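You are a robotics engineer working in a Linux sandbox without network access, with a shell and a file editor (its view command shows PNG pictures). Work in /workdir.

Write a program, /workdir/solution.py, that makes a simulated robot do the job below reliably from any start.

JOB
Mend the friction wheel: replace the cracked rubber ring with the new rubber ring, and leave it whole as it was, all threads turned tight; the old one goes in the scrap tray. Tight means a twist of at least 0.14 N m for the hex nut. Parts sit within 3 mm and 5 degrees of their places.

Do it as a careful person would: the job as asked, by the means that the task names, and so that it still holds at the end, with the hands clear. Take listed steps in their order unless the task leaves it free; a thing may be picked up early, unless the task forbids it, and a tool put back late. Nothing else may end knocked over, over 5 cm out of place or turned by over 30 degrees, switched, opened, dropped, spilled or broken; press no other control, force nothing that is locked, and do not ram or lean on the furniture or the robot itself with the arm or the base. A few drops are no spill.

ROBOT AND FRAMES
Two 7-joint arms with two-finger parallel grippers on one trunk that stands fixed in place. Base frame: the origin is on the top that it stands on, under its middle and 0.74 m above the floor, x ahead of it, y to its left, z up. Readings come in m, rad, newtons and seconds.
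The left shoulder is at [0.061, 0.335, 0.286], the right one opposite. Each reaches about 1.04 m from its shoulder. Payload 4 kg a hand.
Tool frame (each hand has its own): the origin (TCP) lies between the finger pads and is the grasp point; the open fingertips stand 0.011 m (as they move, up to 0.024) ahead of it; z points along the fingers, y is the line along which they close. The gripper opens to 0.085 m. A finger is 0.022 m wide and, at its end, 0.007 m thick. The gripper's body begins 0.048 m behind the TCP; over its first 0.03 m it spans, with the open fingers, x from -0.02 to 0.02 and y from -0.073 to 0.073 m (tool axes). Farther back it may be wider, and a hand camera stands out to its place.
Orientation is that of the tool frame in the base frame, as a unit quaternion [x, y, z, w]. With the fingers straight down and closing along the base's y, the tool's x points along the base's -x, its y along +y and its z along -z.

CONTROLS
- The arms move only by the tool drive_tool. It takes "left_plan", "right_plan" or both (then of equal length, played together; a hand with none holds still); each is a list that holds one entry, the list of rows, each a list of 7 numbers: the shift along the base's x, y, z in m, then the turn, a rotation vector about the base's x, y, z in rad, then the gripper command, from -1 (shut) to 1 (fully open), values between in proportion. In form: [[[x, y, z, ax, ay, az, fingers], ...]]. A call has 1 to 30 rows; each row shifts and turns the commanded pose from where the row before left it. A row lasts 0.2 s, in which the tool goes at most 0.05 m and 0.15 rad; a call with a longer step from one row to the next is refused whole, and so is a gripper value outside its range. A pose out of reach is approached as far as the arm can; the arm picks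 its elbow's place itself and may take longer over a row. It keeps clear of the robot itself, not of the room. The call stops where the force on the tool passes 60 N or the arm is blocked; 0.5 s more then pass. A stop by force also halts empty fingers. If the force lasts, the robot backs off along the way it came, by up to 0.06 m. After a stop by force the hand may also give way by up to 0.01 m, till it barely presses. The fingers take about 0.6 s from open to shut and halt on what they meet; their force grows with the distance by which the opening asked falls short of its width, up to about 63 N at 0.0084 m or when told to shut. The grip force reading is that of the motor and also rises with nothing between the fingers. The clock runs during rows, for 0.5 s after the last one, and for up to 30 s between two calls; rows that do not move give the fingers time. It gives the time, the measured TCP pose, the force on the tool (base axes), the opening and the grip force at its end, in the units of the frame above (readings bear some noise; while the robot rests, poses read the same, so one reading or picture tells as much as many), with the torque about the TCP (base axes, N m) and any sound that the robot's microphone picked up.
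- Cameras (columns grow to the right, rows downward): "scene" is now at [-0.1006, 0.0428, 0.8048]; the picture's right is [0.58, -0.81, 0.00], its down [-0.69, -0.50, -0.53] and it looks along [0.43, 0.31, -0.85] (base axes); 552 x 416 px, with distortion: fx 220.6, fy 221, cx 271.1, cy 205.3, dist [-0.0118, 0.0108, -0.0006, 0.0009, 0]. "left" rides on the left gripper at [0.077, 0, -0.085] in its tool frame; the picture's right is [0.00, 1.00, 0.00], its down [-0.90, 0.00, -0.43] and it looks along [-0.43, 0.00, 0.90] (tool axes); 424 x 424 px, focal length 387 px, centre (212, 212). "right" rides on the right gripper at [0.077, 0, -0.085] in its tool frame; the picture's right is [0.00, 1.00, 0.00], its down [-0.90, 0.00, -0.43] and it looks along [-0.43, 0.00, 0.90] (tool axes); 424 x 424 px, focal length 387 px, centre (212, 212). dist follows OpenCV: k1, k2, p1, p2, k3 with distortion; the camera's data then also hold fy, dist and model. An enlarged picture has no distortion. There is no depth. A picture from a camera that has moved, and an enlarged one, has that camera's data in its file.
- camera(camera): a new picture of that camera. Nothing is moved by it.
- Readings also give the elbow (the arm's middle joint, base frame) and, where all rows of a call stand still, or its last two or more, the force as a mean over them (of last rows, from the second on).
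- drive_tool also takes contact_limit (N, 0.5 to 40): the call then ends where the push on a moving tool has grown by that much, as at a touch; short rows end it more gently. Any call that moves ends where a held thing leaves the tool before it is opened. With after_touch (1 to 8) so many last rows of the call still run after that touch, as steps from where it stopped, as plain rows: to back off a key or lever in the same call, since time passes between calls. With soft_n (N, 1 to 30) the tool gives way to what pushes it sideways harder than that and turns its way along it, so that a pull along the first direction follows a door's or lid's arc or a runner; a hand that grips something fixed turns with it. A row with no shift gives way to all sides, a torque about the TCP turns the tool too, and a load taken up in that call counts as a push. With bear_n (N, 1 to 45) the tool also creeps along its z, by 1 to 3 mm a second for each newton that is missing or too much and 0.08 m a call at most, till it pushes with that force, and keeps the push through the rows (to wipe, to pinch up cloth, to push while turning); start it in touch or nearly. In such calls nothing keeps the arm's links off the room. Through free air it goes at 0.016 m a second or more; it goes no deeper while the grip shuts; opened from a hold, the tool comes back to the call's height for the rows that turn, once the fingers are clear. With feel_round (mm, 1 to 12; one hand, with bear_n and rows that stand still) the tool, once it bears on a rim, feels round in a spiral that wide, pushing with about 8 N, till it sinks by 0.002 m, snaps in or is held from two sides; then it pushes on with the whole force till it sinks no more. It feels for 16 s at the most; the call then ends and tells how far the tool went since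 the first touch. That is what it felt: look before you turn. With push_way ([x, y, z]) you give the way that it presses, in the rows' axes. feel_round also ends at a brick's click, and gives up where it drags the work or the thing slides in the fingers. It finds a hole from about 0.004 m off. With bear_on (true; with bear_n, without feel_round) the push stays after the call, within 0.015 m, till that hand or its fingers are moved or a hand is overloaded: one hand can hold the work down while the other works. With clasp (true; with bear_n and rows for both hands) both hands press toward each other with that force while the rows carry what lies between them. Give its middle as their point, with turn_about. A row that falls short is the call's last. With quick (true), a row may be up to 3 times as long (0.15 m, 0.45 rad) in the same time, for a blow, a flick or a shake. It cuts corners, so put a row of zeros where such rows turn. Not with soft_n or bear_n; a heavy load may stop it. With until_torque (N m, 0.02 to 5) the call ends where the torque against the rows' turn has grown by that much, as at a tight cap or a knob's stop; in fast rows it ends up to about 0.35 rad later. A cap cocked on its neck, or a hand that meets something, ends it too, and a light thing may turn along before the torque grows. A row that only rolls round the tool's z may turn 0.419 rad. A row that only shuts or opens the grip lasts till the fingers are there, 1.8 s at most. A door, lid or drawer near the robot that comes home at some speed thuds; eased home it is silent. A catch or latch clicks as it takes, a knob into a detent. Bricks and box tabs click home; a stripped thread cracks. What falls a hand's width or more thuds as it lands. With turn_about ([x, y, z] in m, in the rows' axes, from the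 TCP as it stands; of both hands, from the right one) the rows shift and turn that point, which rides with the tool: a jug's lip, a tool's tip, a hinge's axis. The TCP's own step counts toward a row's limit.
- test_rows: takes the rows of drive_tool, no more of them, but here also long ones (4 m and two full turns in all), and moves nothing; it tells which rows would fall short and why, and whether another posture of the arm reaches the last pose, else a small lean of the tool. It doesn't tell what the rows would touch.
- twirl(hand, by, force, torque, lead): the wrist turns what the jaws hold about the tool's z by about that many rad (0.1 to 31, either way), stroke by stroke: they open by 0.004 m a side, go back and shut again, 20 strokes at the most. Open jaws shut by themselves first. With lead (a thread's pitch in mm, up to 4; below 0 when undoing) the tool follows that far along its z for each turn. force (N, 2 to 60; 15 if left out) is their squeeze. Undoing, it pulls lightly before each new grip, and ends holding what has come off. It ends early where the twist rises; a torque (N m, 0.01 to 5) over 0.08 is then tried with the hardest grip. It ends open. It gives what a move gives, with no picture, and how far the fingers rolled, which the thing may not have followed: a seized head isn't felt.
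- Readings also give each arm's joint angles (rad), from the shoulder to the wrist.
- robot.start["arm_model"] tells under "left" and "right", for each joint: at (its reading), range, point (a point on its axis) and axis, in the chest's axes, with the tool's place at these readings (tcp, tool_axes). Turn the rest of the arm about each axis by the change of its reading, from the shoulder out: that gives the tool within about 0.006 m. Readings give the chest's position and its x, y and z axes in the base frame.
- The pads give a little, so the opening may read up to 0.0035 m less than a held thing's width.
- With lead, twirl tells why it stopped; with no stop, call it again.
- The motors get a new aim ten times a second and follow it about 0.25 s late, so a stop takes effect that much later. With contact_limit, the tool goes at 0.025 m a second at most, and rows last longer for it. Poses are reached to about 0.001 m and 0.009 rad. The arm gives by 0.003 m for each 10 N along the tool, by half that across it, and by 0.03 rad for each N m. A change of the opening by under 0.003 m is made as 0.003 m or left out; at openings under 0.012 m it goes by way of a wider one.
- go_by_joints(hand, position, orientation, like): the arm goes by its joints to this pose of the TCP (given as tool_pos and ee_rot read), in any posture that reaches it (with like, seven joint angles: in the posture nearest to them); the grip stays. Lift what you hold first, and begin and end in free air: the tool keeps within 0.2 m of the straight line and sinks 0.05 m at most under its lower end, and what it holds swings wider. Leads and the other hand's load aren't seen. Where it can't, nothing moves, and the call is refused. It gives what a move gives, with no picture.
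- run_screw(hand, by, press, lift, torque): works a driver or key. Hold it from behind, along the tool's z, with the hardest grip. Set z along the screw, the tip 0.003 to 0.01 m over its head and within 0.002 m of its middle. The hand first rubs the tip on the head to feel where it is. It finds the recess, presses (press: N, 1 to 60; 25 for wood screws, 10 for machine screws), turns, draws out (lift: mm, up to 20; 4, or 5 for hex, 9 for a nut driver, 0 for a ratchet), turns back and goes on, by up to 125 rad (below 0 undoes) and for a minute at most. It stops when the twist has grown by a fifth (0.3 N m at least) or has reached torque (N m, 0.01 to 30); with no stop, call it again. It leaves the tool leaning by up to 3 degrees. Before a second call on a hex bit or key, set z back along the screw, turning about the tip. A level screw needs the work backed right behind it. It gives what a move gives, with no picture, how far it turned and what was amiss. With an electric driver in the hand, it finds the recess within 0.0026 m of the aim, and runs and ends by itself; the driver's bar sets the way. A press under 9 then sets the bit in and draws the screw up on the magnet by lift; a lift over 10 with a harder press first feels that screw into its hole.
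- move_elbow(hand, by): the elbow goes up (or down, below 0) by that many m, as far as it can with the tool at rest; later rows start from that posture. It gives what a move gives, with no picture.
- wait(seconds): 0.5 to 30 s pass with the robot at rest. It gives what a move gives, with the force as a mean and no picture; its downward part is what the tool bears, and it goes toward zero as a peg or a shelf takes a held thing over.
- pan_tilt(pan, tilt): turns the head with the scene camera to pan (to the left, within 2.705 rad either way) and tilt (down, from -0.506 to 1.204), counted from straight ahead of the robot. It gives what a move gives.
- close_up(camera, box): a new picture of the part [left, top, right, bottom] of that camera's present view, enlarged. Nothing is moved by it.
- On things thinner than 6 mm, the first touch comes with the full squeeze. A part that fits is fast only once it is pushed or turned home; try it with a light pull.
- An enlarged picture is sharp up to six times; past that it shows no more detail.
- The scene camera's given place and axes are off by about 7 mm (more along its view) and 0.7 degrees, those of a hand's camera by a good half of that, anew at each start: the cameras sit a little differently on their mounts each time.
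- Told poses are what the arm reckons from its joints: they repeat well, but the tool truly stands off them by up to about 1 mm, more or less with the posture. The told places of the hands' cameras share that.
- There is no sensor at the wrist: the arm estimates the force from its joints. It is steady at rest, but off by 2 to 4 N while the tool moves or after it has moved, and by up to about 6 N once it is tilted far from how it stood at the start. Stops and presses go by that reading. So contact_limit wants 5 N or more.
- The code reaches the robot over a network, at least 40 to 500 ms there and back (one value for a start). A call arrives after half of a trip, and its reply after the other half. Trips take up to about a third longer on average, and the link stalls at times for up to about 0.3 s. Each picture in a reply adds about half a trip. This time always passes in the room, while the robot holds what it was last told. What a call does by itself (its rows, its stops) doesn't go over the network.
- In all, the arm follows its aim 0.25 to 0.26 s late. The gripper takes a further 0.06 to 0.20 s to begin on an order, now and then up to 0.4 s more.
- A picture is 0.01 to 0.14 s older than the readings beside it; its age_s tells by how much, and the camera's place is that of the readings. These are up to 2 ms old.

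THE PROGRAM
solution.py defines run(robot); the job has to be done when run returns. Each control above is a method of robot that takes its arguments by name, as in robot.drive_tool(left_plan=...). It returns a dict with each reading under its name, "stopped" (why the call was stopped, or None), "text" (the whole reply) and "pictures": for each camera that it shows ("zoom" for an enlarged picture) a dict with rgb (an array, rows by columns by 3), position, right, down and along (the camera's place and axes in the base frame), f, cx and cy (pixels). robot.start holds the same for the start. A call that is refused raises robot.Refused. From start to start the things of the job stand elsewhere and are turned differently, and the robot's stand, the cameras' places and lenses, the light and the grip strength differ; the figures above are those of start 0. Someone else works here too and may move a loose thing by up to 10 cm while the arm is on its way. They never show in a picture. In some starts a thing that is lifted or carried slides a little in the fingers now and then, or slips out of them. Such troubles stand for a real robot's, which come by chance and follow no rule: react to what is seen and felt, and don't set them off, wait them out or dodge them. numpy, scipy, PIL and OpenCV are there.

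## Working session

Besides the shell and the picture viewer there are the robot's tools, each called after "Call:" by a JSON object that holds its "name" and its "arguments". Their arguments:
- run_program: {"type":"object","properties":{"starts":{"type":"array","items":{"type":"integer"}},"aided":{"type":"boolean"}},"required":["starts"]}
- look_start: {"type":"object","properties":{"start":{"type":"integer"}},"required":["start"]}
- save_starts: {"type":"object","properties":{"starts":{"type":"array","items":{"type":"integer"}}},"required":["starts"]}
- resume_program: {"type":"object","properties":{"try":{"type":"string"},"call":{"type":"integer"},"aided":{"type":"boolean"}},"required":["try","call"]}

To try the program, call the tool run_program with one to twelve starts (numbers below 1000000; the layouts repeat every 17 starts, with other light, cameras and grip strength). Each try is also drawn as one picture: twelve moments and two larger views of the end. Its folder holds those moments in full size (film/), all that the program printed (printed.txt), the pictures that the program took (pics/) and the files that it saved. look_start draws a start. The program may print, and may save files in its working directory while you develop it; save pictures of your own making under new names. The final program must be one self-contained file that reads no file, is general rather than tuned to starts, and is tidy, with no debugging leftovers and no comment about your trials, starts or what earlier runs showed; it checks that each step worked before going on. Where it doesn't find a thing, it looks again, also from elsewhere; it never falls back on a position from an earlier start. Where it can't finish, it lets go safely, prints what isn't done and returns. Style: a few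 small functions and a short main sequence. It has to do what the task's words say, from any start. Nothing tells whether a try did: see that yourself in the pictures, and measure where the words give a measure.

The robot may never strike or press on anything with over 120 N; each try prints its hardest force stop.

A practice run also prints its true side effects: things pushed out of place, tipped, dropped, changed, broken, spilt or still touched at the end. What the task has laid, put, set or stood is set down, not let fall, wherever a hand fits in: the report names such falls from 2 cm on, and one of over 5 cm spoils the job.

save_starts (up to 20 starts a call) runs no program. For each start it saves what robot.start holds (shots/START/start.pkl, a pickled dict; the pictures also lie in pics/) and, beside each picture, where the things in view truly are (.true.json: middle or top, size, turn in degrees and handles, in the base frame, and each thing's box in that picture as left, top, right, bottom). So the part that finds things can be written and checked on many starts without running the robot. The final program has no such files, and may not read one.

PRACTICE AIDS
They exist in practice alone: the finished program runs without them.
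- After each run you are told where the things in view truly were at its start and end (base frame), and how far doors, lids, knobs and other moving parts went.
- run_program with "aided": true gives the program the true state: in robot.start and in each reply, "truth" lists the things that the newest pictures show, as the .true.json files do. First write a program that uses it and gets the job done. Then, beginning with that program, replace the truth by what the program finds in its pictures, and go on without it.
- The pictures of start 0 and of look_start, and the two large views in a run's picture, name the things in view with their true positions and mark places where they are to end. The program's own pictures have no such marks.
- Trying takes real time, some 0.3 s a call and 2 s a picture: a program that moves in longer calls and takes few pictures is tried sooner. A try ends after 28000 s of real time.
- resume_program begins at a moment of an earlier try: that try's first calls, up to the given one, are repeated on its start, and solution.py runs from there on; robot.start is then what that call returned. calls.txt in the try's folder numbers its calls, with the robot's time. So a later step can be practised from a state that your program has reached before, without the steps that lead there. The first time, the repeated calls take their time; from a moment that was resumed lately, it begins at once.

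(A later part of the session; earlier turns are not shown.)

Call:
{"name": "run_program", "arguments": {"starts": [356,354,349,327,337,318,325,352]}}

```text
start 356: the program ran to its end; ended at 1361 s after 523 calls; force stops 0; side effects: none; picture: runs/065_start356/film.png
truly, at the start (base frame, m): new rubber ring middle [0.217, -0.371, 0.007], turned -150.0 degrees; side plate middle [0.2, -0.22, 0.056], turned 90.0 degrees; cracked rubber ring middle [0.2, -0.22, 0.04], turned 90.0 degrees; scrap top [0.31, 0.041, 0.004], turned 84.0 degrees; scrap tray middle [0.31, 0.041, 0.015], turned 84.0 degrees; socket wrench middle [0.133, 0.011, 0.057], turned 101.0 degrees
truly, at the end (base frame, m): new rubber ring middle [0.217, -0.371, 0.007], turned -150.0 degrees; side plate middle [0.2, -0.22, 0.056], turned 91.0 degrees; hex nut middle [0.165, -0.22, 0.058], turned -80.0 degrees; hex nut middle [0.217, -0.25, 0.058], turned 20.0 degrees; hex nut middle [0.217, -0.19, 0.057], turned 41.0 degrees; cracked rubber ring middle [0.2, -0.22, 0.04], turned 90.0 degrees; scrap top [0.31, 0.041, 0.004], turned 84.0 degrees; scrap tray middle [0.31, 0.041, 0.015], turned 84.0 degrees; socket wrench middle [0.132, 0.01, 0.057], turned 101.0 degrees; wrench stand middle [0.133, 0.011, 0.019], turned 101.0 degrees
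Giving up, as ENOUGH. Not done: take the wheel apart, change the ring, put the wheel together, tighten the nuts

start 354: the program ran to its end; ended at 1505 s after 615 calls; force stops 0; side effects: none; picture: runs/065_start354/film.png
truly, at the start (base frame, m): new rubber ring middle [0.275, -0.407, 0.007], turned 164.0 degrees; side plate middle [0.2, -0.22, 0.056], turned 90.0 degrees; cracked rubber ring middle [0.2, -0.22, 0.04], turned 90.0 degrees; scrap top [0.286, 0.085, 0.004], turned 106.0 degrees; scrap tray middle [0.286, 0.085, 0.015], turned 106.0 degrees
truly, at the end (base frame, m): new rubber ring middle [0.275, -0.407, 0.007], turned 164.0 degrees; side plate middle [0.2, -0.22, 0.056], turned 90.0 degrees; hex nut middle [0.165, -0.22, 0.057], turned -140.0 degrees; hex nut middle [0.217, -0.25, 0.059], turned -168.0 degrees; hex nut middle [0.217, -0.19, 0.058], turned 160.0 degrees; cracked rubber ring middle [0.2, -0.22, 0.04], turned 90.0 degrees; scrap top [0.286, 0.085, 0.004], turned 106.0 degrees; scrap tray middle [0.286, 0.085, 0.015], turned 106.0 degrees
Giving up, as the work on the wrench keeps going wrong. Not done: take the wheel apart, change the ring, put the wheel together, tighten the nuts

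start 349: the program ran to its end; ended at 1581 s after 764 calls; force stops 0; side effects: none; picture: runs/065_start349/film.png
truly, at the start (base frame, m): new rubber ring middle [0.297, -0.513, 0.007], turned 99.0 degrees; side plate middle [0.2, -0.32, 0.056], turned 90.0 degrees; cracked rubber ring middle [0.2, -0.32, 0.04], turned 90.0 degrees; scrap top [0.22, -0.026, 0.004], turned 79.0 degrees; scrap tray middle [0.22, -0.026, 0.015], turned 79.0 degrees
truly, at the end (base frame, m): new rubber ring middle [0.297, -0.513, 0.007], turned 99.0 degrees; side plate middle [0.2, -0.32, 0.056], turned 91.0 degrees; hex nut middle [0.165, -0.32, 0.055], turned -139.0 degrees; hex nut middle [0.217, -0.35, 0.055], turned 158.0 degrees; hex nut middle [0.217, -0.29, 0.056], turned -100.0 degrees; cracked rubber ring middle [0.201, -0.321, 0.04], turned 91.0 degrees; scrap top [0.22, -0.026, 0.004], turned 79.0 degrees; wrench stand middle [0.09, -0.188, 0.019], turned 110.0 degrees; leaflet middle [-0.115, -0.328, 0.133], turned 95.0 degrees; socket wrench middle [0.122, -0.288, 0.013], turned 30.0 degrees; scrap tray middle [0.22, -0.026, 0.015], turned 79.0 degrees
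Trying again: the right arm stopped: stopped in row 15 (right hand): the held thing left the tool; the commanded pose is now the measured one
Trying again: the right arm stopped: out of reach
Trying again: the right arm stopped: out of reach
Trying again: the right arm stopped: out of reach
Trying again: the right arm stopped: out of reach
Trying again: no arm can move the wrench
Trying again: the right arm stopped: out of reach
Trying again: the right arm stopped: out of reach
Trying again: the right arm stopped: out of reach
Trying again: the right arm stopped: out of reach
Trying again: the right arm stopped: out of reach
Trying again: the right arm stopped: out of reach
Giving up, as the work on the wrench keeps going wrong. Not done: take the wheel apart, change the ring, put the wheel together, tighten the nuts
The arm is not drawn back: the right arm stopped: out of reach

start 327: the program ran to its end; ended at 2557 s after 897 calls; force stops 0; side effects: none; picture: runs/065_start327/film.png
truly, at the start (base frame, m): new rubber ring middle [0.19, -0.375, 0.007], turned -178.0 degrees; side plate middle [0.2, -0.22, 0.056], turned 90.0 degrees; hex nut middle [0.165, -0.22, 0.055], turned 90.0 degrees; cracked rubber ring middle [0.2, -0.22, 0.04], turned 90.0 degrees; scrap top [0.302, -0.017, 0.004], turned 93.0 degrees; scrap tray middle [0.302, -0.017, 0.015], turned 93.0 degrees
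truly, at the end (base frame, m): new rubber ring middle [0.19, -0.375, 0.007], turned -178.0 degrees; side plate middle [0.2, -0.22, 0.056], turned 90.0 degrees; hex nut middle [0.165, -0.22, 0.059], turned 156.0 degrees; hex nut middle [0.217, -0.25, 0.057], turned 76.0 degrees; hex nut middle [0.217, -0.19, 0.058], turned -80.0 degrees; cracked rubber ring middle [0.2, -0.22, 0.04], turned 90.0 degrees; scrap top [0.302, -0.017, 0.004], turned 93.0 degrees; scrap tray middle [0.302, -0.017, 0.015], turned 93.0 degrees
Trying again: the left arm reaches no place for the wrench
Trying again: the left arm reaches no place for the wrench
Giving up, as the work on the wrench keeps going wrong. Not done: take the wheel apart, change the ring, put the wheel together, tighten the nuts

start 337: the program ran to its end; ended at 1055 s after 400 calls; force stops 0; side effects: none; picture: runs/065_start337/film.png
truly, at the start (base frame, m): new rubber ring middle [0.275, -0.407, 0.007], turned 164.0 degrees; side plate middle [0.2, -0.22, 0.056], turned 90.0 degrees; cracked rubber ring middle [0.2, -0.22, 0.04], turned 90.0 degrees; scrap top [0.286, 0.085, 0.004], turned 106.0 degrees; scrap tray middle [0.286, 0.085, 0.015], turned 106.0 degrees
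truly, at the end (base frame, m): new rubber ring middle [0.275, -0.407, 0.007], turned 164.0 degrees; side plate middle [0.2, -0.22, 0.056], turned 90.0 degrees; hex nut middle [0.165, -0.22, 0.055], turned 160.0 degrees; hex nut middle [0.217, -0.25, 0.057], turned -100.0 degrees; hex nut middle [0.217, -0.19, 0.058], turned 31.0 degrees; cracked rubber ring middle [0.2, -0.22, 0.04], turned 90.0 degrees; scrap top [0.286, 0.085, 0.004], turned 106.0 degrees; scrap tray middle [0.286, 0.085, 0.015], turned 106.0 degrees
Giving up, as the work on the wrench keeps going wrong. Not done: take the wheel apart, change the ring, put the wheel together, tighten the nuts

start 318: the program ran to its end; ended at 1175 s after 407 calls; force stops 0; side effects: none; picture: runs/065_start318/film.png
truly, at the start (base frame, m): new rubber ring middle [0.309, -0.401, 0.007], turned 178.0 degrees; side plate middle [0.2, -0.22, 0.056], turned 90.0 degrees; cracked rubber ring middle [0.2, -0.22, 0.04], turned 90.0 degrees; scrap top [0.288, 0.053, 0.004], turned 115.0 degrees; scrap tray middle [0.288, 0.053, 0.015], turned 115.0 degrees
truly, at the end (base frame, m): new rubber ring middle [0.309, -0.401, 0.007], turned 178.0 degrees; side plate middle [0.2, -0.22, 0.056], turned 90.0 degrees; hex nut middle [0.165, -0.22, 0.056], turned -94.0 degrees; hex nut middle [0.217, -0.25, 0.058], turned 141.0 degrees; hex nut middle [0.217, -0.19, 0.058], turned -82.0 degrees; cracked rubber ring middle [0.2, -0.22, 0.04], turned 90.0 degrees; scrap top [0.288, 0.053, 0.004], turned 115.0 degrees; scrap tray middle [0.288, 0.053, 0.015], turned 115.0 degrees
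Giving up, as the work on the wrench keeps going wrong. Not done: take the wheel apart, change the ring, put the wheel together, tighten the nuts

start 325: the program ran to its end; ended at 1311 s after 429 calls; force stops 0; side effects: none; picture: runs/065_start325/film.png
truly, at the start (base frame, m): new rubber ring middle [0.248, -0.514, 0.007], turned 108.0 degrees; side plate middle [0.2, -0.32, 0.056], turned 90.0 degrees; cracked rubber ring middle [0.2, -0.32, 0.04], turned 90.0 degrees; scrap top [0.278, -0.074, 0.004], turned 113.0 degrees; scrap tray middle [0.278, -0.074, 0.015], turned 113.0 degrees
truly, at the end (base frame, m): new rubber ring middle [0.248, -0.514, 0.007], turned 108.0 degrees; side plate middle [0.2, -0.32, 0.056], turned 90.0 degrees; hex nut middle [0.165, -0.32, 0.055], turned 180.0 degrees; hex nut middle [0.217, -0.35, 0.059], turned 160.0 degrees; hex nut middle [0.217, -0.29, 0.057], turned -69.0 degrees; cracked rubber ring middle [0.2, -0.32, 0.04], turned 90.0 degrees; scrap top [0.278, -0.074, 0.004], turned 113.0 degrees
Giving up, as the work on the wrench keeps going wrong. Not done: take the wheel apart, change the ring, put the wheel together, tighten the nuts

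start 352: the program ran to its end; ended at 2225 s after 968 calls; force stops 0; side effects: none; picture: runs/065_start352/film.png
truly, at the start (base frame, m): new rubber ring middle [0.309, -0.401, 0.007], turned 178.0 degrees; side plate middle [0.2, -0.22, 0.056], turned 90.0 degrees; cracked rubber ring middle [0.2, -0.22, 0.04], turned 90.0 degrees; scrap top [0.288, 0.053, 0.004], turned 115.0 degrees; scrap tray middle [0.288, 0.053, 0.015], turned 115.0 degrees
truly, at the end (base frame, m): new rubber ring middle [0.309, -0.401, 0.007], turned 178.0 degrees; side plate middle [0.2, -0.219, 0.056], turned 90.0 degrees; hex nut middle [0.165, -0.22, 0.057], turned -23.0 degrees; hex nut middle [0.217, -0.19, 0.057], turned 97.0 degrees; cracked rubber ring middle [0.2, -0.22, 0.04], turned 90.0 degrees; scrap top [0.288, 0.053, 0.004], turned 115.0 degrees; scrap tray middle [0.288, 0.053, 0.015], turned 115.0 degrees
Trying again: the right arm stopped: stopped in row 4 (right hand): the held thing left the tool; the commanded pose is now the measured one
Giving up, as the work on the wrench keeps going wrong. Not done: take the wheel apart, change the ring, put the wheel together, tighten the nuts
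```

```bash
cd /workdir && for d in runs/065_*; do echo -n "$(basename $d) "; awk '/>> take/{printf "\n  TAKE "} />> break_loose/{f=1; printf "n%s:", $4} /<< put/{printf "%s%s ", (f?"":"S"), $NF; f=0} /<< break_loose/{printf "%s| ", substr($NF,1,1)} />> set_aside/{printf "ASIDE "} /^>> search/{printf "search(%s) ", $4} />> bring/{printf "\n BRING"} END{print ""}' $d/log.txt; done | head -150
```

```text
065_start318 
 BRING
  TAKE 
  TAKE n0:-0.0004 T| n1:-0.0002 T| n2:0.0014 T| S0.0029 
 BRING
  TAKE n0:0.0000 F| S0.0000 
  TAKE n0:0.0002 F| S-0.0001 
  TAKE n0:0.0058 F| S0.0049 
  TAKE n0:0.0028 F| S0.0023 
  TAKE n0:0.0012 F| S0.0025 
  TAKE n0:0.0016 F| S-0.0001 
  TAKE n0:0.0019 T| n1:0.0000 F| S-0.0002 
  TAKE n1:0.0003 F| S-0.0001 
  TAKE n1:0.0011 F| S0.0000 
  TAKE n1:0.0014 F| S-0.0001 
  TAKE n1:0.0019 F| S0.0412 
  TAKE n1:0.0022 F| S-0.0001 
  TAKE n1:0.0091 F| S0.0371 
  TAKE n1:0.0029 T| n2:0.0002 F| S-0.0001 
065_start325 
 BRING
  TAKE n0:-0.0001 F| S0.0049 
  TAKE n0:-0.0001 T| n1:-0.0002 T| n2:0.0000 T| S0.0000 
 BRING
  TAKE n0:0.0005 F| S0.0004 
  TAKE n0:0.0005 F| S-0.0003 
  TAKE n0:0.0005 F| S-0.0002 
  TAKE n0:0.0041 F| S0.0029 
  TAKE n0:0.0014 F| S0.0000 
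  TAKE n0:0.0018 F| S0.0031 
  TAKE n0:0.0024 F| S0.0002 
  TAKE n0:0.0026 F| S-0.0001 
  TAKE n0:0.0029 F| S-0.0001 
  TAKE n0:0.0031 T| n1:0.0000 F| S0.0001 
  TAKE n1:0.0007 F| S0.0049 
  TAKE n1:0.0063 F| S0.0052 
  TAKE n1:0.0011 F| S-0.0001 
  TAKE n1:0.0014 F| S0.0001 
065_start327 
 BRING
  TAKE n0:-0.0002 T| n1:-0.0001 T| n2:-0.0002 T| S-0.0002 
 BRING
  TAKE n0:0.0005 F| S-0.0023 
  TAKE n0:0.0003 T| n1:-0.0001 F| S-0.0002 
  TAKE n1:-0.0007 F| S-0.0001 
  TAKE n1:0.0023 F| S0.0027 
  TAKE n1:0.0013 T| n2:0.0001 F| S0.0000 
  TAKE n2:0.0004 F| S-0.0001 
  TAKE n2:0.0009 F| S0.0000 
  TAKE n2:0.0058 F| S0.0358 
  TAKE n2:0.0014 F| S0.0001 
  TAKE n2:0.0019 F| S0.0002 
  TAKE n2:0.0022 F| S0.0000 
  TAKE n2:0.0026 F| S-0.0002 
  TAKE n2:0.0028 T| S0.0353 
 BRING
  TAKE n0:0.0010 F| S-0.0003 
  TAKE n0:0.0078 F| S0.0407 ASIDE S0.0117 search(stand) search(t=1222) 
  TAKE ASIDE S-0.0026 search(t=1317) 
  TAKE n0:0.0002 F| ASIDE S0.0001 
  TAKE n0:0.0006 T| n1:0.0020 F| ASIDE S0.0001 
  TAKE n1:0.0012 T| n2:0.0037 F| S0.0407 
  TAKE n2:0.0035 F| S-0.0001 
  TAKE n2:0.0037 F| S-0.0001 
  TAKE n2:0.0034 F| S0.0356 
  TAKE n2:0.0069 F| S0.0030 
  TAKE n2:0.0068 F| S0.0029 
  TAKE n2:0.0037 F| S-0.0001 
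  TAKE n2:0.0040 F| S0.0000 
  TAKE n2:0.0038 F| S-0.0001 
065_start337 
 BRING
  TAKE n0:-0.0003 F| S-0.0004 
  TAKE n0:-0.0002 T| n1:-0.0015 T| n2:-0.0015 T| S-0.0001 
 BRING
  TAKE n0:0.0002 F| S-0.0001 
  TAKE n0:0.0005 F| S-0.0001 
  TAKE n0:0.0056 F| S0.0358 
  TAKE n0:0.0012 T| n1:-0.0008 F| S0.0371 
  TAKE n1:0.0002 F| S-0.0000 
  TAKE n1:0.0012 F| S0.0002 
  TAKE n1:0.0004 F| S0.0001 
  TAKE n1:0.0018 F| S-0.0001 
  TAKE n1:0.0022 F| S0.0001 
  TAKE n1:0.0156 F| S0.0131 
  TAKE n1:0.0058 F| S0.0032 
  TAKE n1:0.0025 F| S-0.0002 
  TAKE n1:0.0031 F| S-0.0001 
  TAKE n1:0.0037 F| S0.0390 
065_start349 
 BRING
  TAKE n0:-0.0002 T| n1:-0.0001 T| n2:-0.0002 T| S0.0338 
 BRING
  TAKE n0:0.0125 F| S0.0291 
  TAKE n0:-0.0011 T| n1:-0.0043 T| n2:search(t=306) search(t=662) search(t=665) search(t=668) search(t=672) search(t=872) search(t=1214) search(t=1217) search(t=1220) search(t=1224) search(t=1577) 
065_start352 
 BRING
  TAKE n0:0.0077 F| S0.0101 
  TAKE n0:search(t=101) 
  TAKE ASIDE -0.0122 search(t=595) 
  TAKE ASIDE S-0.0013 search(t=685) 
  TAKE n0:-0.0000 F| S0.0416 
  TAKE n0:0.0000 T| n1:0.0000 T| n2:0.0000 T| S0.0000 
 BRING
  TAKE n0:0.0001 F| S-0.0002 
  TAKE n0:0.0005 F| S0.0000 
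  TAKE n0:0.0008 F| S0.0000 
  TAKE n0:0.0012 T| n1:0.0003 F| S0.0001 
  TAKE n1:0.0003 F| S-0.0001 
  TAKE n1:0.0007 F| S-0.0002 
  TAKE n1:0.0011 F| S0.0000 
  TAKE n1:0.0019 T| n2:0.0001 F| S-0.0001 
  TAKE n2:0.0003 F| S0.0039 
  TAKE n2:0.0010 F| S-0.0001 
  TAKE n2:0.0016 T| S0.0002 
 BRING
  TAKE n0:0.0017 F| S-0.0001 
  TAKE n0:0.0018 F| S-0.0002 
  TAKE n0:0.0057 F| S0.0054 
  TAKE n0:0.0030 F| S0.0033 
  TAKE n0:0.0030 F| S-0.0036 ASIDE S-0.0036 search(stand) 
  TAKE n0:0.0037 F| S0.0002 
  TAKE n0:0.0036 F| S-0.0052 ASIDE S-0.0048 search(stand) 
  TAKE n0:0.0038 F| S0.0001 
  TAKE n0:0.0038 F| S0.0040 
  TAKE n0:0.0036 F| S0.0000 
  TAKE n0:0.0032 F| S-0.0002 
  TAKE n0:0.0038 F| S0.0054 
  TAKE n0:0.0041 F| S0.0002 
  TAKE n0:0.0073 F| S0.0036 
065_start354 
 BRING
  TAKE n0:0.0001 T| n1:-0.0000 T| n2:-0.0012 T| S-0.0000 
 BRING
  TAKE n0:0.0003 F| S0.0002 
  TAKE n0:0.0004 F| S-0.0002 
  TAKE n0:0.0012 F| S0.0003 
  TAKE n0:0.0012 F| S0.0001 
  TAKE n0:0.0017 T| n1:0.0001 F| S0.0000 
  TAKE n1:0.0007 F| S0.0002 
  TAKE n1:0.0010 F| S0.0000 
  TAKE n1:0.0013 F| S-0.0002 
  TAKE n1:0.0018 F| S0.0000 
  TAKE n1:0.0018 T| n2:-0.0006 F| S-0.0002 
  TAKE n2:0.0006 F| S0.0000 
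  TAKE n2:0.0009 T| S-0.0001 
 BRING
  TAKE n0:0.0023 F| S0.0029 
  TAKE n0:0.0021 F| S-0.0003 
  TAKE n0:0.0031 F| S0.0037 
```

```bash
cd /workdir && grep -n "left the tool" runs/065_start349/log.txt | head -2; awk '/>> bring/{n++} n==2' runs/065_start349/log.txt | grep -v "test:" | sed -n 22,175p | cut -c1-175
```

```text
152:   #120 drive r t=303 tip [ 0.1725 -0.3159  0.0908] y-27 l25 w0.0000 g53 F [ 3 -1  0] q [-0.   0.1  0.2 -0.2]  stopped in row 15 (right hand): the held thing left the tool; the comm
153:PRINT Trying again: the right arm stopped: stopped in row 15 (right hand): the held thing left the tool; the commanded pose is now the measured one
   #96 drive r t=247 tip [ 0.0932 -0.1872  0.0351] y110 l25 w0.0160 g66 F [2 0 1] q [ 1.1  0.4 -0.6 -0.1] contact_limit=7 stopped in row 5 (right hand): the force on the tool 
   #97 drive r t=248 tip [ 0.0933 -0.1861  0.0378] y110 l25 w0.0160 g66 F [1 0 0] q [ 1.1  0.4 -0.6 -0.1]  
<< put  right  -> 0.0291
   #98 drive r t=256 tip [ 0.0983 -0.2054  0.0041] y110 l33 w0.0160 g65 F [ 1 -1  4] q [ 1.2  0.6 -0.5 -0.2] feel_round=10 bear_n=8 stopped in row 2 (right hand): it sank and 
   #99 drive r t=258 tip [ 0.0983 -0.2064  0.1241] y110 l33 w0.0400 g0 F [2 1 2] q [ 1.2  0.4 -0.6 -0.1]  
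<< release  right -> None
<< choose_grip  right wrench  -> (3.1416 0.4363 [ 0.0927 -0.187   0.006 ] y110 l25)
>> take  right wrench 3.1416 0.4363 [ 0.0927 -0.187   0.006 ] y110 l25 t=258
   #102 drive r t=260 tip [ 0.0973 -0.1967  0.1329] y110 l25 w0.0400 g0 F [2 1 2] q [ 1.1  0.3 -0.6 -0. ]  
   #103 camera right
<< sight  wrench  -> True [ 0.0939 -0.1807  0.006  -1.2752  0.    ]
   #104 drive r t=265 tip [ 0.0933 -0.181   0.007 ] y107 l25 w0.0400 g0 F [2 2 2] q [ 1.2  0.5 -0.6 -0.2] contact_limit=7 
   #105 drive r t=266 tip [ 0.0933 -0.1813  0.0072] y107 l25 w0.0160 g66 F [1 0 2] q [ 1.2  0.5 -0.6 -0.2]  
   #106 drive r t=268 tip [ 0.0927 -0.1806  0.0364] y107 l25 w0.0160 g66 F [ 2  0 -1] q [ 1.1  0.4 -0.6 -0.1] contact_limit=20 
<< take  right wrench 3.1416 0.4363 [ 0.0927 -0.187   0.006 ] y110 l25 -> True
>> break_loose  right 0 t=268
   #108 drive r t=274 tip [ 0.2192 -0.3497  0.0922] y-60 l25 w0.0160 g66 F [ 2  1 -2] q [-0.2  0.1  0.4 -0.3]  
   #109 drive r t=277 tip [ 0.2192 -0.3497  0.0589] y-60 l25 w0.0160 g65 F [ 0  1 -1] q [-0.2  0.2  0.4 -0.2] contact_limit=7 stopped in row 11 (right hand): the force on the 
<< put  right  -> -0.0011
   #110 drive r t=281 tip [ 0.2186 -0.3492  0.0454] y5 l25 w0.0166 g66 F [ 1  0 -1] q [0.  0.3 0.1 0.1] bear_n=8 
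   #111 drive r t=283 tip [ 0.2198 -0.3488  0.0271] y40 l25 w0.0163 g66 F [3 0 3] q [ 0.2  0.3 -0.   0.2] bear_n=8 
   #112 drive r t=285 tip [ 0.2184 -0.3494  0.0461] y40 l25 w0.0163 g66 F [ 0 -2 -2] q [ 0.2  0.3 -0.   0.3] contact_limit=20 
<< break_loose  right 0 -> True
>> break_loose  right 1 t=285
   #114 drive r t=289 tip [ 0.219  -0.29    0.0911] y-40 l25 w0.0163 g65 F [ 0 -1 -2] q [ 0.   0.1  0.2 -0.3]  
   #115 drive r t=292 tip [ 0.2199 -0.2898  0.0557] y-40 l25 w0.0163 g66 F [-1  0 -1] q [-0.   0.2  0.2 -0.3] contact_limit=7 
<< put  right  -> -0.0043
   #116 drive r t=296 tip [ 0.2189 -0.2844  0.0345] y25 l25 w0.0173 g66 F [1 7 4] q [ 0.3  0.4 -0.1  0.1] bear_n=8 
   #117 drive r t=298 tip [ 0.2152 -0.286   0.0313] y61 l25 w0.0173 g65 F [-8  5  5] q [ 0.5  0.3 -0.2  0.2] bear_n=8 
   #118 drive r t=300 tip [ 0.2207 -0.2872  0.0494] y60 l25 w0.0163 g66 F [ 1 -1 -2] q [ 0.5  0.3 -0.2  0.2] contact_limit=20 
<< break_loose  right 1 -> True
>> break_loose  right 2 t=300
   #120 drive r t=303 tip [ 0.1725 -0.3159  0.0908] y-27 l25 w0.0000 g53 F [ 3 -1  0] q [-0.   0.1  0.2 -0.2]  stopped in row 15 (right hand): the held thing left the tool; th
PRINT Trying again: the right arm stopped: stopped in row 15 (right hand): the held thing left the tool; the commanded pose is now the measured one
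>> recover  wrench  t=303
   #121 drive r t=306 tip [ 0.1628 -0.3112  0.2112] y-27 l25 w0.0080 g0 F [ 0 -1 -1] q [-0.  -0.   0.2 -0.2]  
<< recover  wrench  -> None
>> search  wrench t=306
>> park  right t=306
   #122 drive r t=311 tip [ 0.1579 -0.6814  0.1696] y0 l-0 w0.0851 g0 F [1 0 0] q [-0.8  0.3  0.6  1.5]  
<< park  right -> None
   #125 drive l t=317 tip [ 0.172  -0.3157  0.1938] y-130 l0 w0.0851 g0 F [ 0 -1  2] q [ 1.3  1.  -0.2  0.8]  
   #126 camera left
>> park  left t=317
   #142 drive l t=325 tip [0.3506 0.3352 0.1689] y0 l-0 w0.0851 g0 F [-1  0  2] q [0.4 0.1 0.4 0.1]  
<< park  left -> None
   #144 drive r t=329 tip [ 0.2351 -0.3524  0.1766] y-30 l25 w0.0851 g0 F [ 0 -1 -1] q [ 0.1  0.2  0.5 -0.1]  
   #145 camera right
   #147 drive r t=333 tip [ 0.22   -0.2605  0.176 ] y50 l25 w0.0851 g0 F [ 2 -1  1] q [ 0.6  0.2 -0.   0.2]  
   #148 camera right
>> park  right t=333
   #149 drive r t=338 tip [ 0.1565 -0.6826  0.17  ] y0 l-0 w0.0851 g0 F [2 1 1] q [-0.7  0.3  0.7  1.6]  
   #150 go_by r t=340 tip [ 0.1577 -0.6815  0.1698] y-0 l0 w0.0851 g0 F [0 0 1] q [-1.4  0.3 -0.1  1.3]  
<< park  right -> None
   #152 drive l t=346 tip [ 0.1988 -0.2124  0.1554] y-116 l-0 w0.0851 g0 F [0 1 2] q [ 1.2  0.7 -0.2  0.6]  
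   #153 camera left
   #155 drive l t=350 tip [ 0.1994 -0.2119  0.1529] y-36 l-0 w0.0851 g0 F [ 1 -1  1] q [ 1.4  0.7  0.2 -0.6]  
   #156 camera left
FALLEN 1 wrench lie0 close 0.29 [ 0.1761 -0.2658 -0.008 ] [-27.   0.] 0s []
FALLEN 2 wrench lie1 close 0.39 [ 0.1946 -0.2488  0.0031] [-140.  -45.] 6s []
FALLEN 3 wrench lie2 close 0.46 [ 0.2017 -0.2551  0.0146] [-180.  -24.] 3s []
FALLEN 4 wrench lie0 far 0.36 [ 0.2363 -0.3249 -0.0001] [-39.   0.] 1s []
FALLEN 5 wrench lie1 far 0.51 [ 0.1486 -0.3314  0.0224] [120.   8.] 24s []
FALLEN 6 wrench lie2 far 0.42 [ 0.2347 -0.2487  0.03  ] [170. -12.] 14s []
   #167 drive l t=384 tip [ 0.1822 -0.3134  0.1631] y28 l15 w0.0851 g0 F [0 0 2] q [ 1.4  0.9  0.3 -1.6]  
   #168 camera left
>> park  left t=384
   #169 drive l t=391 tip [0.351  0.3348 0.1699] y0 l0 w0.0851 g0 F [ 0 -2  2] q [0.5 0.1 0.5 0.1]  
<< park  left -> None
   #171 drive r t=394 tip [ 0.1967 -0.3689  0.1544] y-38 l25 w0.0851 g0 F [ 0 -2  0] q [-0.7  0.2 -0.2 -0.2]  
   #172 camera right
   #174 drive r t=397 tip [ 0.1949 -0.29    0.1544] y42 l25 w0.0851 g0 F [ 0 -2  1] q [-0.1  0.3 -0.7 -0. ]  
   #175 camera right
FALLEN 7 wrench lie0 close 0.24 [ 0.1054 -0.2952  0.0334] [-37.   0.] 0s []
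FALLEN 8 wrench lie1 close 0.44 [ 0.1474 -0.3254  0.0497] [119.  24.] 6s []
FALLEN 9 wrench lie2 close 0.34 [ 0.0959 -0.2798  0.0298] [ 30. -12.] 3s []
>> park  right t=397
   #176 drive r t=410 tip [ 0.1573 -0.6824  0.17  ] y0 l-0 w0.0851 g0 F [1 2 0] q [-1.3  0.3 -0.   1.3]  
<< park  right -> None
   #178 drive l t=416 tip [ 0.3149 -0.2773  0.1864] y60 l15 w0.0851 g0 F [ 1 -1  1] q [ 1.2  0.8  0.4 -1.9]  
   #179 camera left
>> park  left t=416
   #180 drive l t=422 tip [0.351  0.3351 0.171 ] y-0 l0 w0.0851 g0 F [0 1 1] q [0.5 0.1 0.6 0.1]  
<< park  left -> None
   #182 drive r t=427 tip [ 0.3175 -0.3523  0.1869] y-55 l15 w0.0851 g0 F [ 2 -2 -2] q [-0.5  0.2 -0.2 -0.6]  
   #183 camera right
   #185 drive r t=431 tip [ 0.3112 -0.2755  0.1868] y65 l15 w0.0851 g0 F [0 0 2] q [-0.2  0.2 -0.7  0.4]  
   #186 camera right
FALLEN 10 wrench lie0 far 0.44 [ 0.2274 -0.3178  0.0039] [6. 0.] 1s []
FALLEN 11 wrench lie1 far 0.34 [ 0.2006 -0.261   0.0145] [-160.   11.] 24s []
FALLEN 12 wrench lie2 far 0.37 [ 0.2535 -0.3748  0.0158] [ 83. -31.] 13s []
>> park  right t=431
   #187 drive r t=466 tip [ 0.1581 -0.6819  0.17  ] y-0 l-0 w0.0851 g0 F [1 0 0] q [-1.3  0.3 -0.   1.3]  
<< park  right -> None
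   #189 drive l t=471 tip [ 0.2334 -0.2133  0.1915] y-113 l-0 w0.0851 g0 F [0 0 2] q [ 1.2  0.7 -0.1  0.7]  
   #190 camera left
   #192 drive l t=475 tip [ 0.233  -0.2123  0.1927] y-33 l-0 w0.0851 g0 F [1 0 1] q [ 1.4  0.7  0.2 -0.6]  
   #193 camera left
   #201 drive l t=478 tip [ 0.161  -0.2782  0.148 ] y-23 l15 w0.0851 g0 F [1 1 1] q [ 1.3  1.   0.2 -0.8]  
   #202 camera left
   #207 drive l t=480 tip [ 0.1603 -0.2477  0.1492] y26 l15 w0.0851 g0 F [-1  0  1] q [ 1.4  0.7  0.3 -1.4]  
   #208 camera left
FALLEN 13 wrench lie0 close 0.31 [ 0.0794 -0.2471  0.061 ] [-4.  0.] 0s []
FALLEN 14 wrench lie1 close 0.41 [ 0.1545 -0.2584  0.0355] [ -3. -11.] 6s []
FALLEN 15 wrench lie2 close 0.44 [ 0.1541 -0.2605  0.0328] [ -1. -14.] 3s []
FALLEN 16 wrench lie0 far 0.27 [ 0.2076 -0.315   0.0264] [91.  0.] 1s []
FALLEN 17 wrench lie1 far 0.37 [ 0.2508 -0.2589  0.0159] [-82. -28.] 25s []
FALLEN 18 wrench lie2 far 0.43 [ 0.211  -0.2693 -0.0043] [161. -23.] 14s []
   #210 drive l t=516 tip [ 0.2106 -0.2698  0.1409] y-116 l0 w0.0851 g0 F [0 1 1] q [ 1.3  0.9 -0.1  0.7]  
   #211 camera left
   #213 drive l t=519 tip [ 0.2111 -0.2692  0.1414] y-36 l-0 w0.0851 g0 F [-1 -2  1] q [ 1.4  0.8  0.2 -0.6]  
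   #214 camera left
FALLEN 19 wrench lie0 close 0.31 [ 0.1968 -0.3038  0.0137] [32.  0.] 0s []
FALLEN 20 wrench lie1 close 0.37 [ 0.1637 -0.3244  0.0492] [120.  18.] 6s []
FALLEN 21 wrench lie2 close 0.45 [ 0.1582 -0.2186  0.0319] [-150.   -7.] 3s []
   #223 drive l t=530 tip [ 0.1528 -0.2305  0.1867] y-25 l15 w0.0851 g0 F [1 0 3] q [ 1.4  0.8  0.2 -0.8]  
   #224 camera left
   #232 drive l t=533 tip [ 0.1534 -0.1924  0.187 ] y25 l15 w0.0851 g0 F [-1  1  1] q [ 1.4  0.6  0.4 -1.4]  
   #233 camera left
FALLEN 22 wrench lie0 far 0.36 [ 0.0195 -0.194   0.0358] [-3.  0.] 1s []
FALLEN 23 wrench lie1 far 0.62 [ 0.1487 -0.3305  0.0284] [120.  12.] 25s []
FALLEN 24 wrench lie2 far 0.48 [ 0.2225 -0.2825  0.007 ] [151. -21.] 14s []
   #244 drive l t=566 tip [ 0.1812 -0.3133  0.1683] y27 l15 w0.0851 g0 F [2 0 2] q [ 1.4  0.9  0.4 -1.5]  
   #245 camera left
>> park  left t=566
   #246 drive l t=573 tip [0.3513 0.3348 0.1698] y0 l0 w0.0851 g0 F [1 0 2] q [0.6 0.1 0.7 0.2]  
   #247 go_by l t=577 tip [0.3508 0.3348 0.17  ] y-0 l0 w0.0851 g0 F [ 0 -1  1] q [-0.4  0.1 -0.4 -0.1]  
<< park  left -> None
   #249 drive r t=580 tip [ 0.1981 -0.3666  0.1603] y-37 l25 w0.0851 g0 F [ 1 -1  0] q [-0.7  0.2 -0.2 -0.2]  
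   #250 camera right
   #252 drive r t=584 tip [ 0.1935 -0.289   0.16  ] y43 l25 w0.0851 g0 F [2 0 0] q [-0.1  0.2 -0.7 -0. ]  
   #253 camera right
FALLEN 25 wrench lie0 close 0.27 [ 0.1074 -0.296   0.0377] [-36.   0.] 0s []
FALLEN 26 wrench lie1 close 0.46 [ 0.1476 -0.3255  0.0484] [119.  23.] 5s []
FALLEN 27 wrench lie2 close 0.38 [ 0.1194 -0.2941  0.0105] [ 51. -17.] 3s []
>> park  right t=584
   #254 drive r t=596 tip [ 0.1572 -0.6822  0.17  ] y-0 l0 w0.0851 g0 F [2 1 0] q [-1.3  0.3  0.   1.3]  
<< park  right -> None
   #265 drive l t=606 tip [ 0.1209 -0.2913  0.176 ] y19 l25 w0.0851 g0 F [ 1 -1  2] q [ 0.8  1.1 -1.2 -2.1]  
   #266 camera left
>> park  left t=606
   #267 drive l t=613 tip [0.3513 0.3348 0.1698] y0 l-0 w0.0851 g0 F [-1  1  2] q [-1.   1.  -1.9 -1.2]  
   #268 go_by l t=617 tip [0.3511 0.3346 0.1698] y-0 l-0 w0.0851 g0 F [-1  1  1] q [-0.4  0.1 -0.5 -0.1]  
<< park  left -> None
   #270 drive r t=622 tip [ 0.0732 -0.245   0.1766] y74 l25 w0.0851 g0 F [ 1 -1  0] q [ 0.2  0.1 -1.3 -0.2]  
   #271 camera right
   #279 drive r t=625 tip [ 0.0348 -0.2453  0.1757] y104 l25 w0.0851 g0 F [3 0 2] q [ 0.6  0.2 -1.4 -0.3]  
   #280 camera right
FALLEN 28 wrench lie0 far 0.28 [ 0.1616 -0.3054 -0.0115] [-52.   0.] 1s []
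FALLEN 29 wrench lie1 far 0.67 [ 0.149  -0.3327  0.0232] [119.   9.] 24s []
FALLEN 30 wrench lie2 far 0.47 [ 0.1404 -0.3132  0.0371] [ 75. -25.] 12s []
>> park  right t=625
   #281 drive r t=658 tip [ 0.0866 -0.2668  0.1764] y99 l24 w0.0851 g0 F [ 2 -1  1] q [ 0.9 -0.1 -0.6  0.2]  
PRINT Trying again: the right arm stopped: out of reach
```

View /workdir/runs/065_start349/film.png

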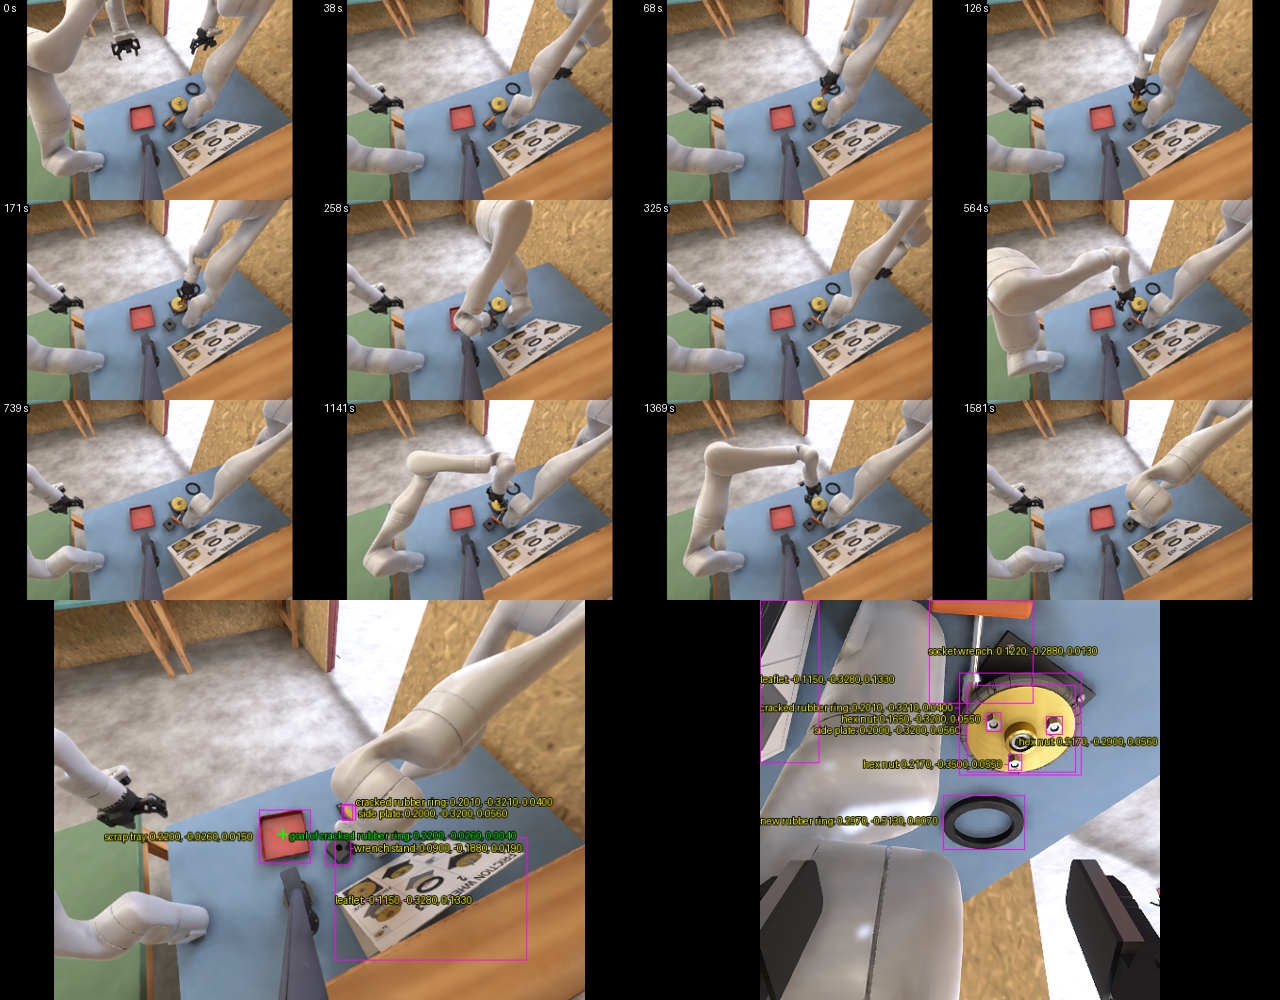

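```bash
cd /workdir && awk '/#280 camera/{n++} n==1' runs/065_start349/log.txt | grep -v "test:\|FALLEN\|camera" | sed -n 1,34p | cut -c1-175; tail -22 runs/065_start349/log.txt | cut -c1-175; grep -c "out of reach" runs/0{40,41,55,56,59}_*/log.txt | grep -v ":0"
```

```text
>> park  right t=625
   #281 drive r t=658 tip [ 0.0866 -0.2668  0.1764] y99 l24 w0.0851 g0 F [ 2 -1  1] q [ 0.9 -0.1 -0.6  0.2]  
PRINT Trying again: the right arm stopped: out of reach
>> recover  wrench  t=658
   #282 drive r t=662 tip [ 0.0866 -0.2664  0.2262] y99 l24 w0.0851 g0 F [3 0 1] q [ 1.7 -0.2  0.1  0.1]  
<< recover  wrench  -> None
>> search  wrench t=662
>> park  right t=662
   #283 drive r t=663 tip [ 0.0866 -0.2665  0.2261] y99 l24 w0.0851 g0 F [3 0 1] q [ 1.7 -0.2  0.1  0.1]  
PRINT Trying again: the right arm stopped: out of reach
>> recover  wrench  t=663
   #284 drive r t=665 tip [ 0.0868 -0.2665  0.2758] y99 l24 w0.0851 g0 F [ 1 -1  1] q [ 1.7 -0.2  0.1  0.1]  
<< recover  wrench  -> None
>> search  wrench t=665
>> park  right t=665
   #285 drive r t=666 tip [ 0.0868 -0.2665  0.2756] y99 l24 w0.0851 g0 F [ 1 -1  1] q [ 1.7 -0.2  0.1  0.1]  
PRINT Trying again: the right arm stopped: out of reach
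>> recover  wrench  t=666
   #286 drive r t=668 tip [ 0.0868 -0.2663  0.3259] y99 l24 w0.0851 g0 F [2 0 1] q [ 1.7 -0.3  0.1  0.1]  
<< recover  wrench  -> None
>> search  wrench t=668
>> park  right t=668
   #287 drive r t=669 tip [ 0.1194 -0.2927  0.3163] y93 l22 w0.0851 g0 F [2 0 2] q [ 1.6 -0.4  0.2  0.2]  
PRINT Trying again: the right arm stopped: out of reach
>> recover  wrench  t=669
   #288 drive r t=672 tip [ 0.119  -0.2924  0.3666] y93 l22 w0.0851 g0 F [2 1 1] q [ 1.6 -0.4  0.2  0.2]  
<< recover  wrench  -> None
>> search  wrench t=672
>> park  right t=672
   #289 drive r t=679 tip [ 0.1575 -0.681   0.1688] y-0 l0 w0.0851 g0 F [1 0 1] q [-0.7  0.3  0.7  1.6]  
   #290 go_by r t=682 tip [ 0.1577 -0.6822  0.17  ] y-0 l0 w0.0851 g0 F [ 2  0 -1] q [-1.3  0.3 -0.1  1.3]  
<< park  right -> None
   #301 drive l t=689 tip [ 0.2112 -0.2937  0.1871] y30 l15 w0.0851 g0 F [1 0 2] q [ 1.   0.9 -0.5 -1.9]  
>> park  left t=689
   test: fall short: row 3, 4, 5 (row 3: the arm would meet the robot's body; short by 0.026 m and 0.698 rad; no clear posture reaches the 
   #758 drive r t=1541 tip [-0.0411 -0.231   0.176 ] y130 l25 w0.0851 g0 F [2 0 0] q [ 1.3  0.4 -1.3 -0.5]  
   #759 camera right
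FALLEN 115 wrench lie0 far 0.23 [-0.0584 -0.1901  0.0119] [10.  0.] 1s []
FALLEN 116 wrench lie1 far 0.52 [ 0.0601 -0.1698  0.0027] [-62.  -3.] 21s []
FALLEN 117 wrench lie2 far 0.32 [-0.0507 -0.2253  0.0716] [-111.  -17.] 11s []
>> park  right t=1541
   #760 drive r t=1574 tip [ 0.0738 -0.253   0.1763] y123 l24 w0.0851 g0 F [ 3 -1  0] q [ 1.5 -0.  -0.3  0.2]  
PRINT Trying again: the right arm stopped: out of reach
>> recover  wrench  t=1574
   #761 drive r t=1577 tip [ 0.0734 -0.2526  0.2257] y123 l24 w0.0851 g0 F [2 1 0] q [ 2.  -0.2  0.1  0.2]  
<< recover  wrench  -> None
>> search  wrench t=1577
>> park  right t=1577
   #762 drive r t=1578 tip [ 0.0734 -0.2527  0.2256] y123 l24 w0.0851 g0 F [2 1 0] q [ 2.  -0.2  0.1  0.2]  
PRINT Trying again: the right arm stopped: out of reach
PRINT Giving up, as the work on the wrench keeps going wrong. Not done: take the wheel apart, change the ring, put the wheel together, tighten the nuts
   #763 drive r t=1580 tip [ 0.0736 -0.2531  0.2761] y124 l24 w0.0851 g0 F [3 1 0] q [ 2.  -0.2  0.1  0.2]  
>> park  right t=1580
   #764 drive r t=1581 tip [ 0.0744 -0.2536  0.2757] y124 l24 w0.0851 g0 F [2 0 2] q [ 2.  -0.2  0.1  0.2]  
PRINT The arm is not drawn back: the right arm stopped: out of reach
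END t=1581 calls 764 tests 415
runs/040_start300/log.txt:1
runs/055_start331/log.txt:1
```

```bash
cd /workdir && cat runs/0{40,41,55,56,59}_*/log.txt | awk '/>> break_loose/{f=1;m=1;w=0} f&&/bear_n=8/{s=$0; sub(/.*tip \[ */,"",s); split(s,a," "); z=a[3]+0; if(z<m)m=z; match($0,/ w0\.[0-9]+/); ww=substr($0,RSTART+2,RLENGTH-2)+0; if(ww>w)w=ww} /<< break_loose/{if($NF=="True")printf "%.4f %.4f\n", m, w; f=0}' | sort -n | awk '{a[NR]=$0} END{for(i=1;i<=12;i++)print a[i]; print "..."; for(i=NR-5;i<=NR;i++)print a[i]; print NR}'
```

```text
0.0059 0.0240
0.0440 0.0240
0.0495 0.0155
0.0495 0.0156
0.0495 0.0156
0.0495 0.0156
0.0495 0.0156
0.0496 0.0155
0.0496 0.0155
0.0496 0.0157
0.0496 0.0157
0.0497 0.0156
...
0.0528 0.0156
0.0528 0.0156
0.0530 0.0156
0.0530 0.0156
0.0533 0.0155
0.0600 0.0156
181
```

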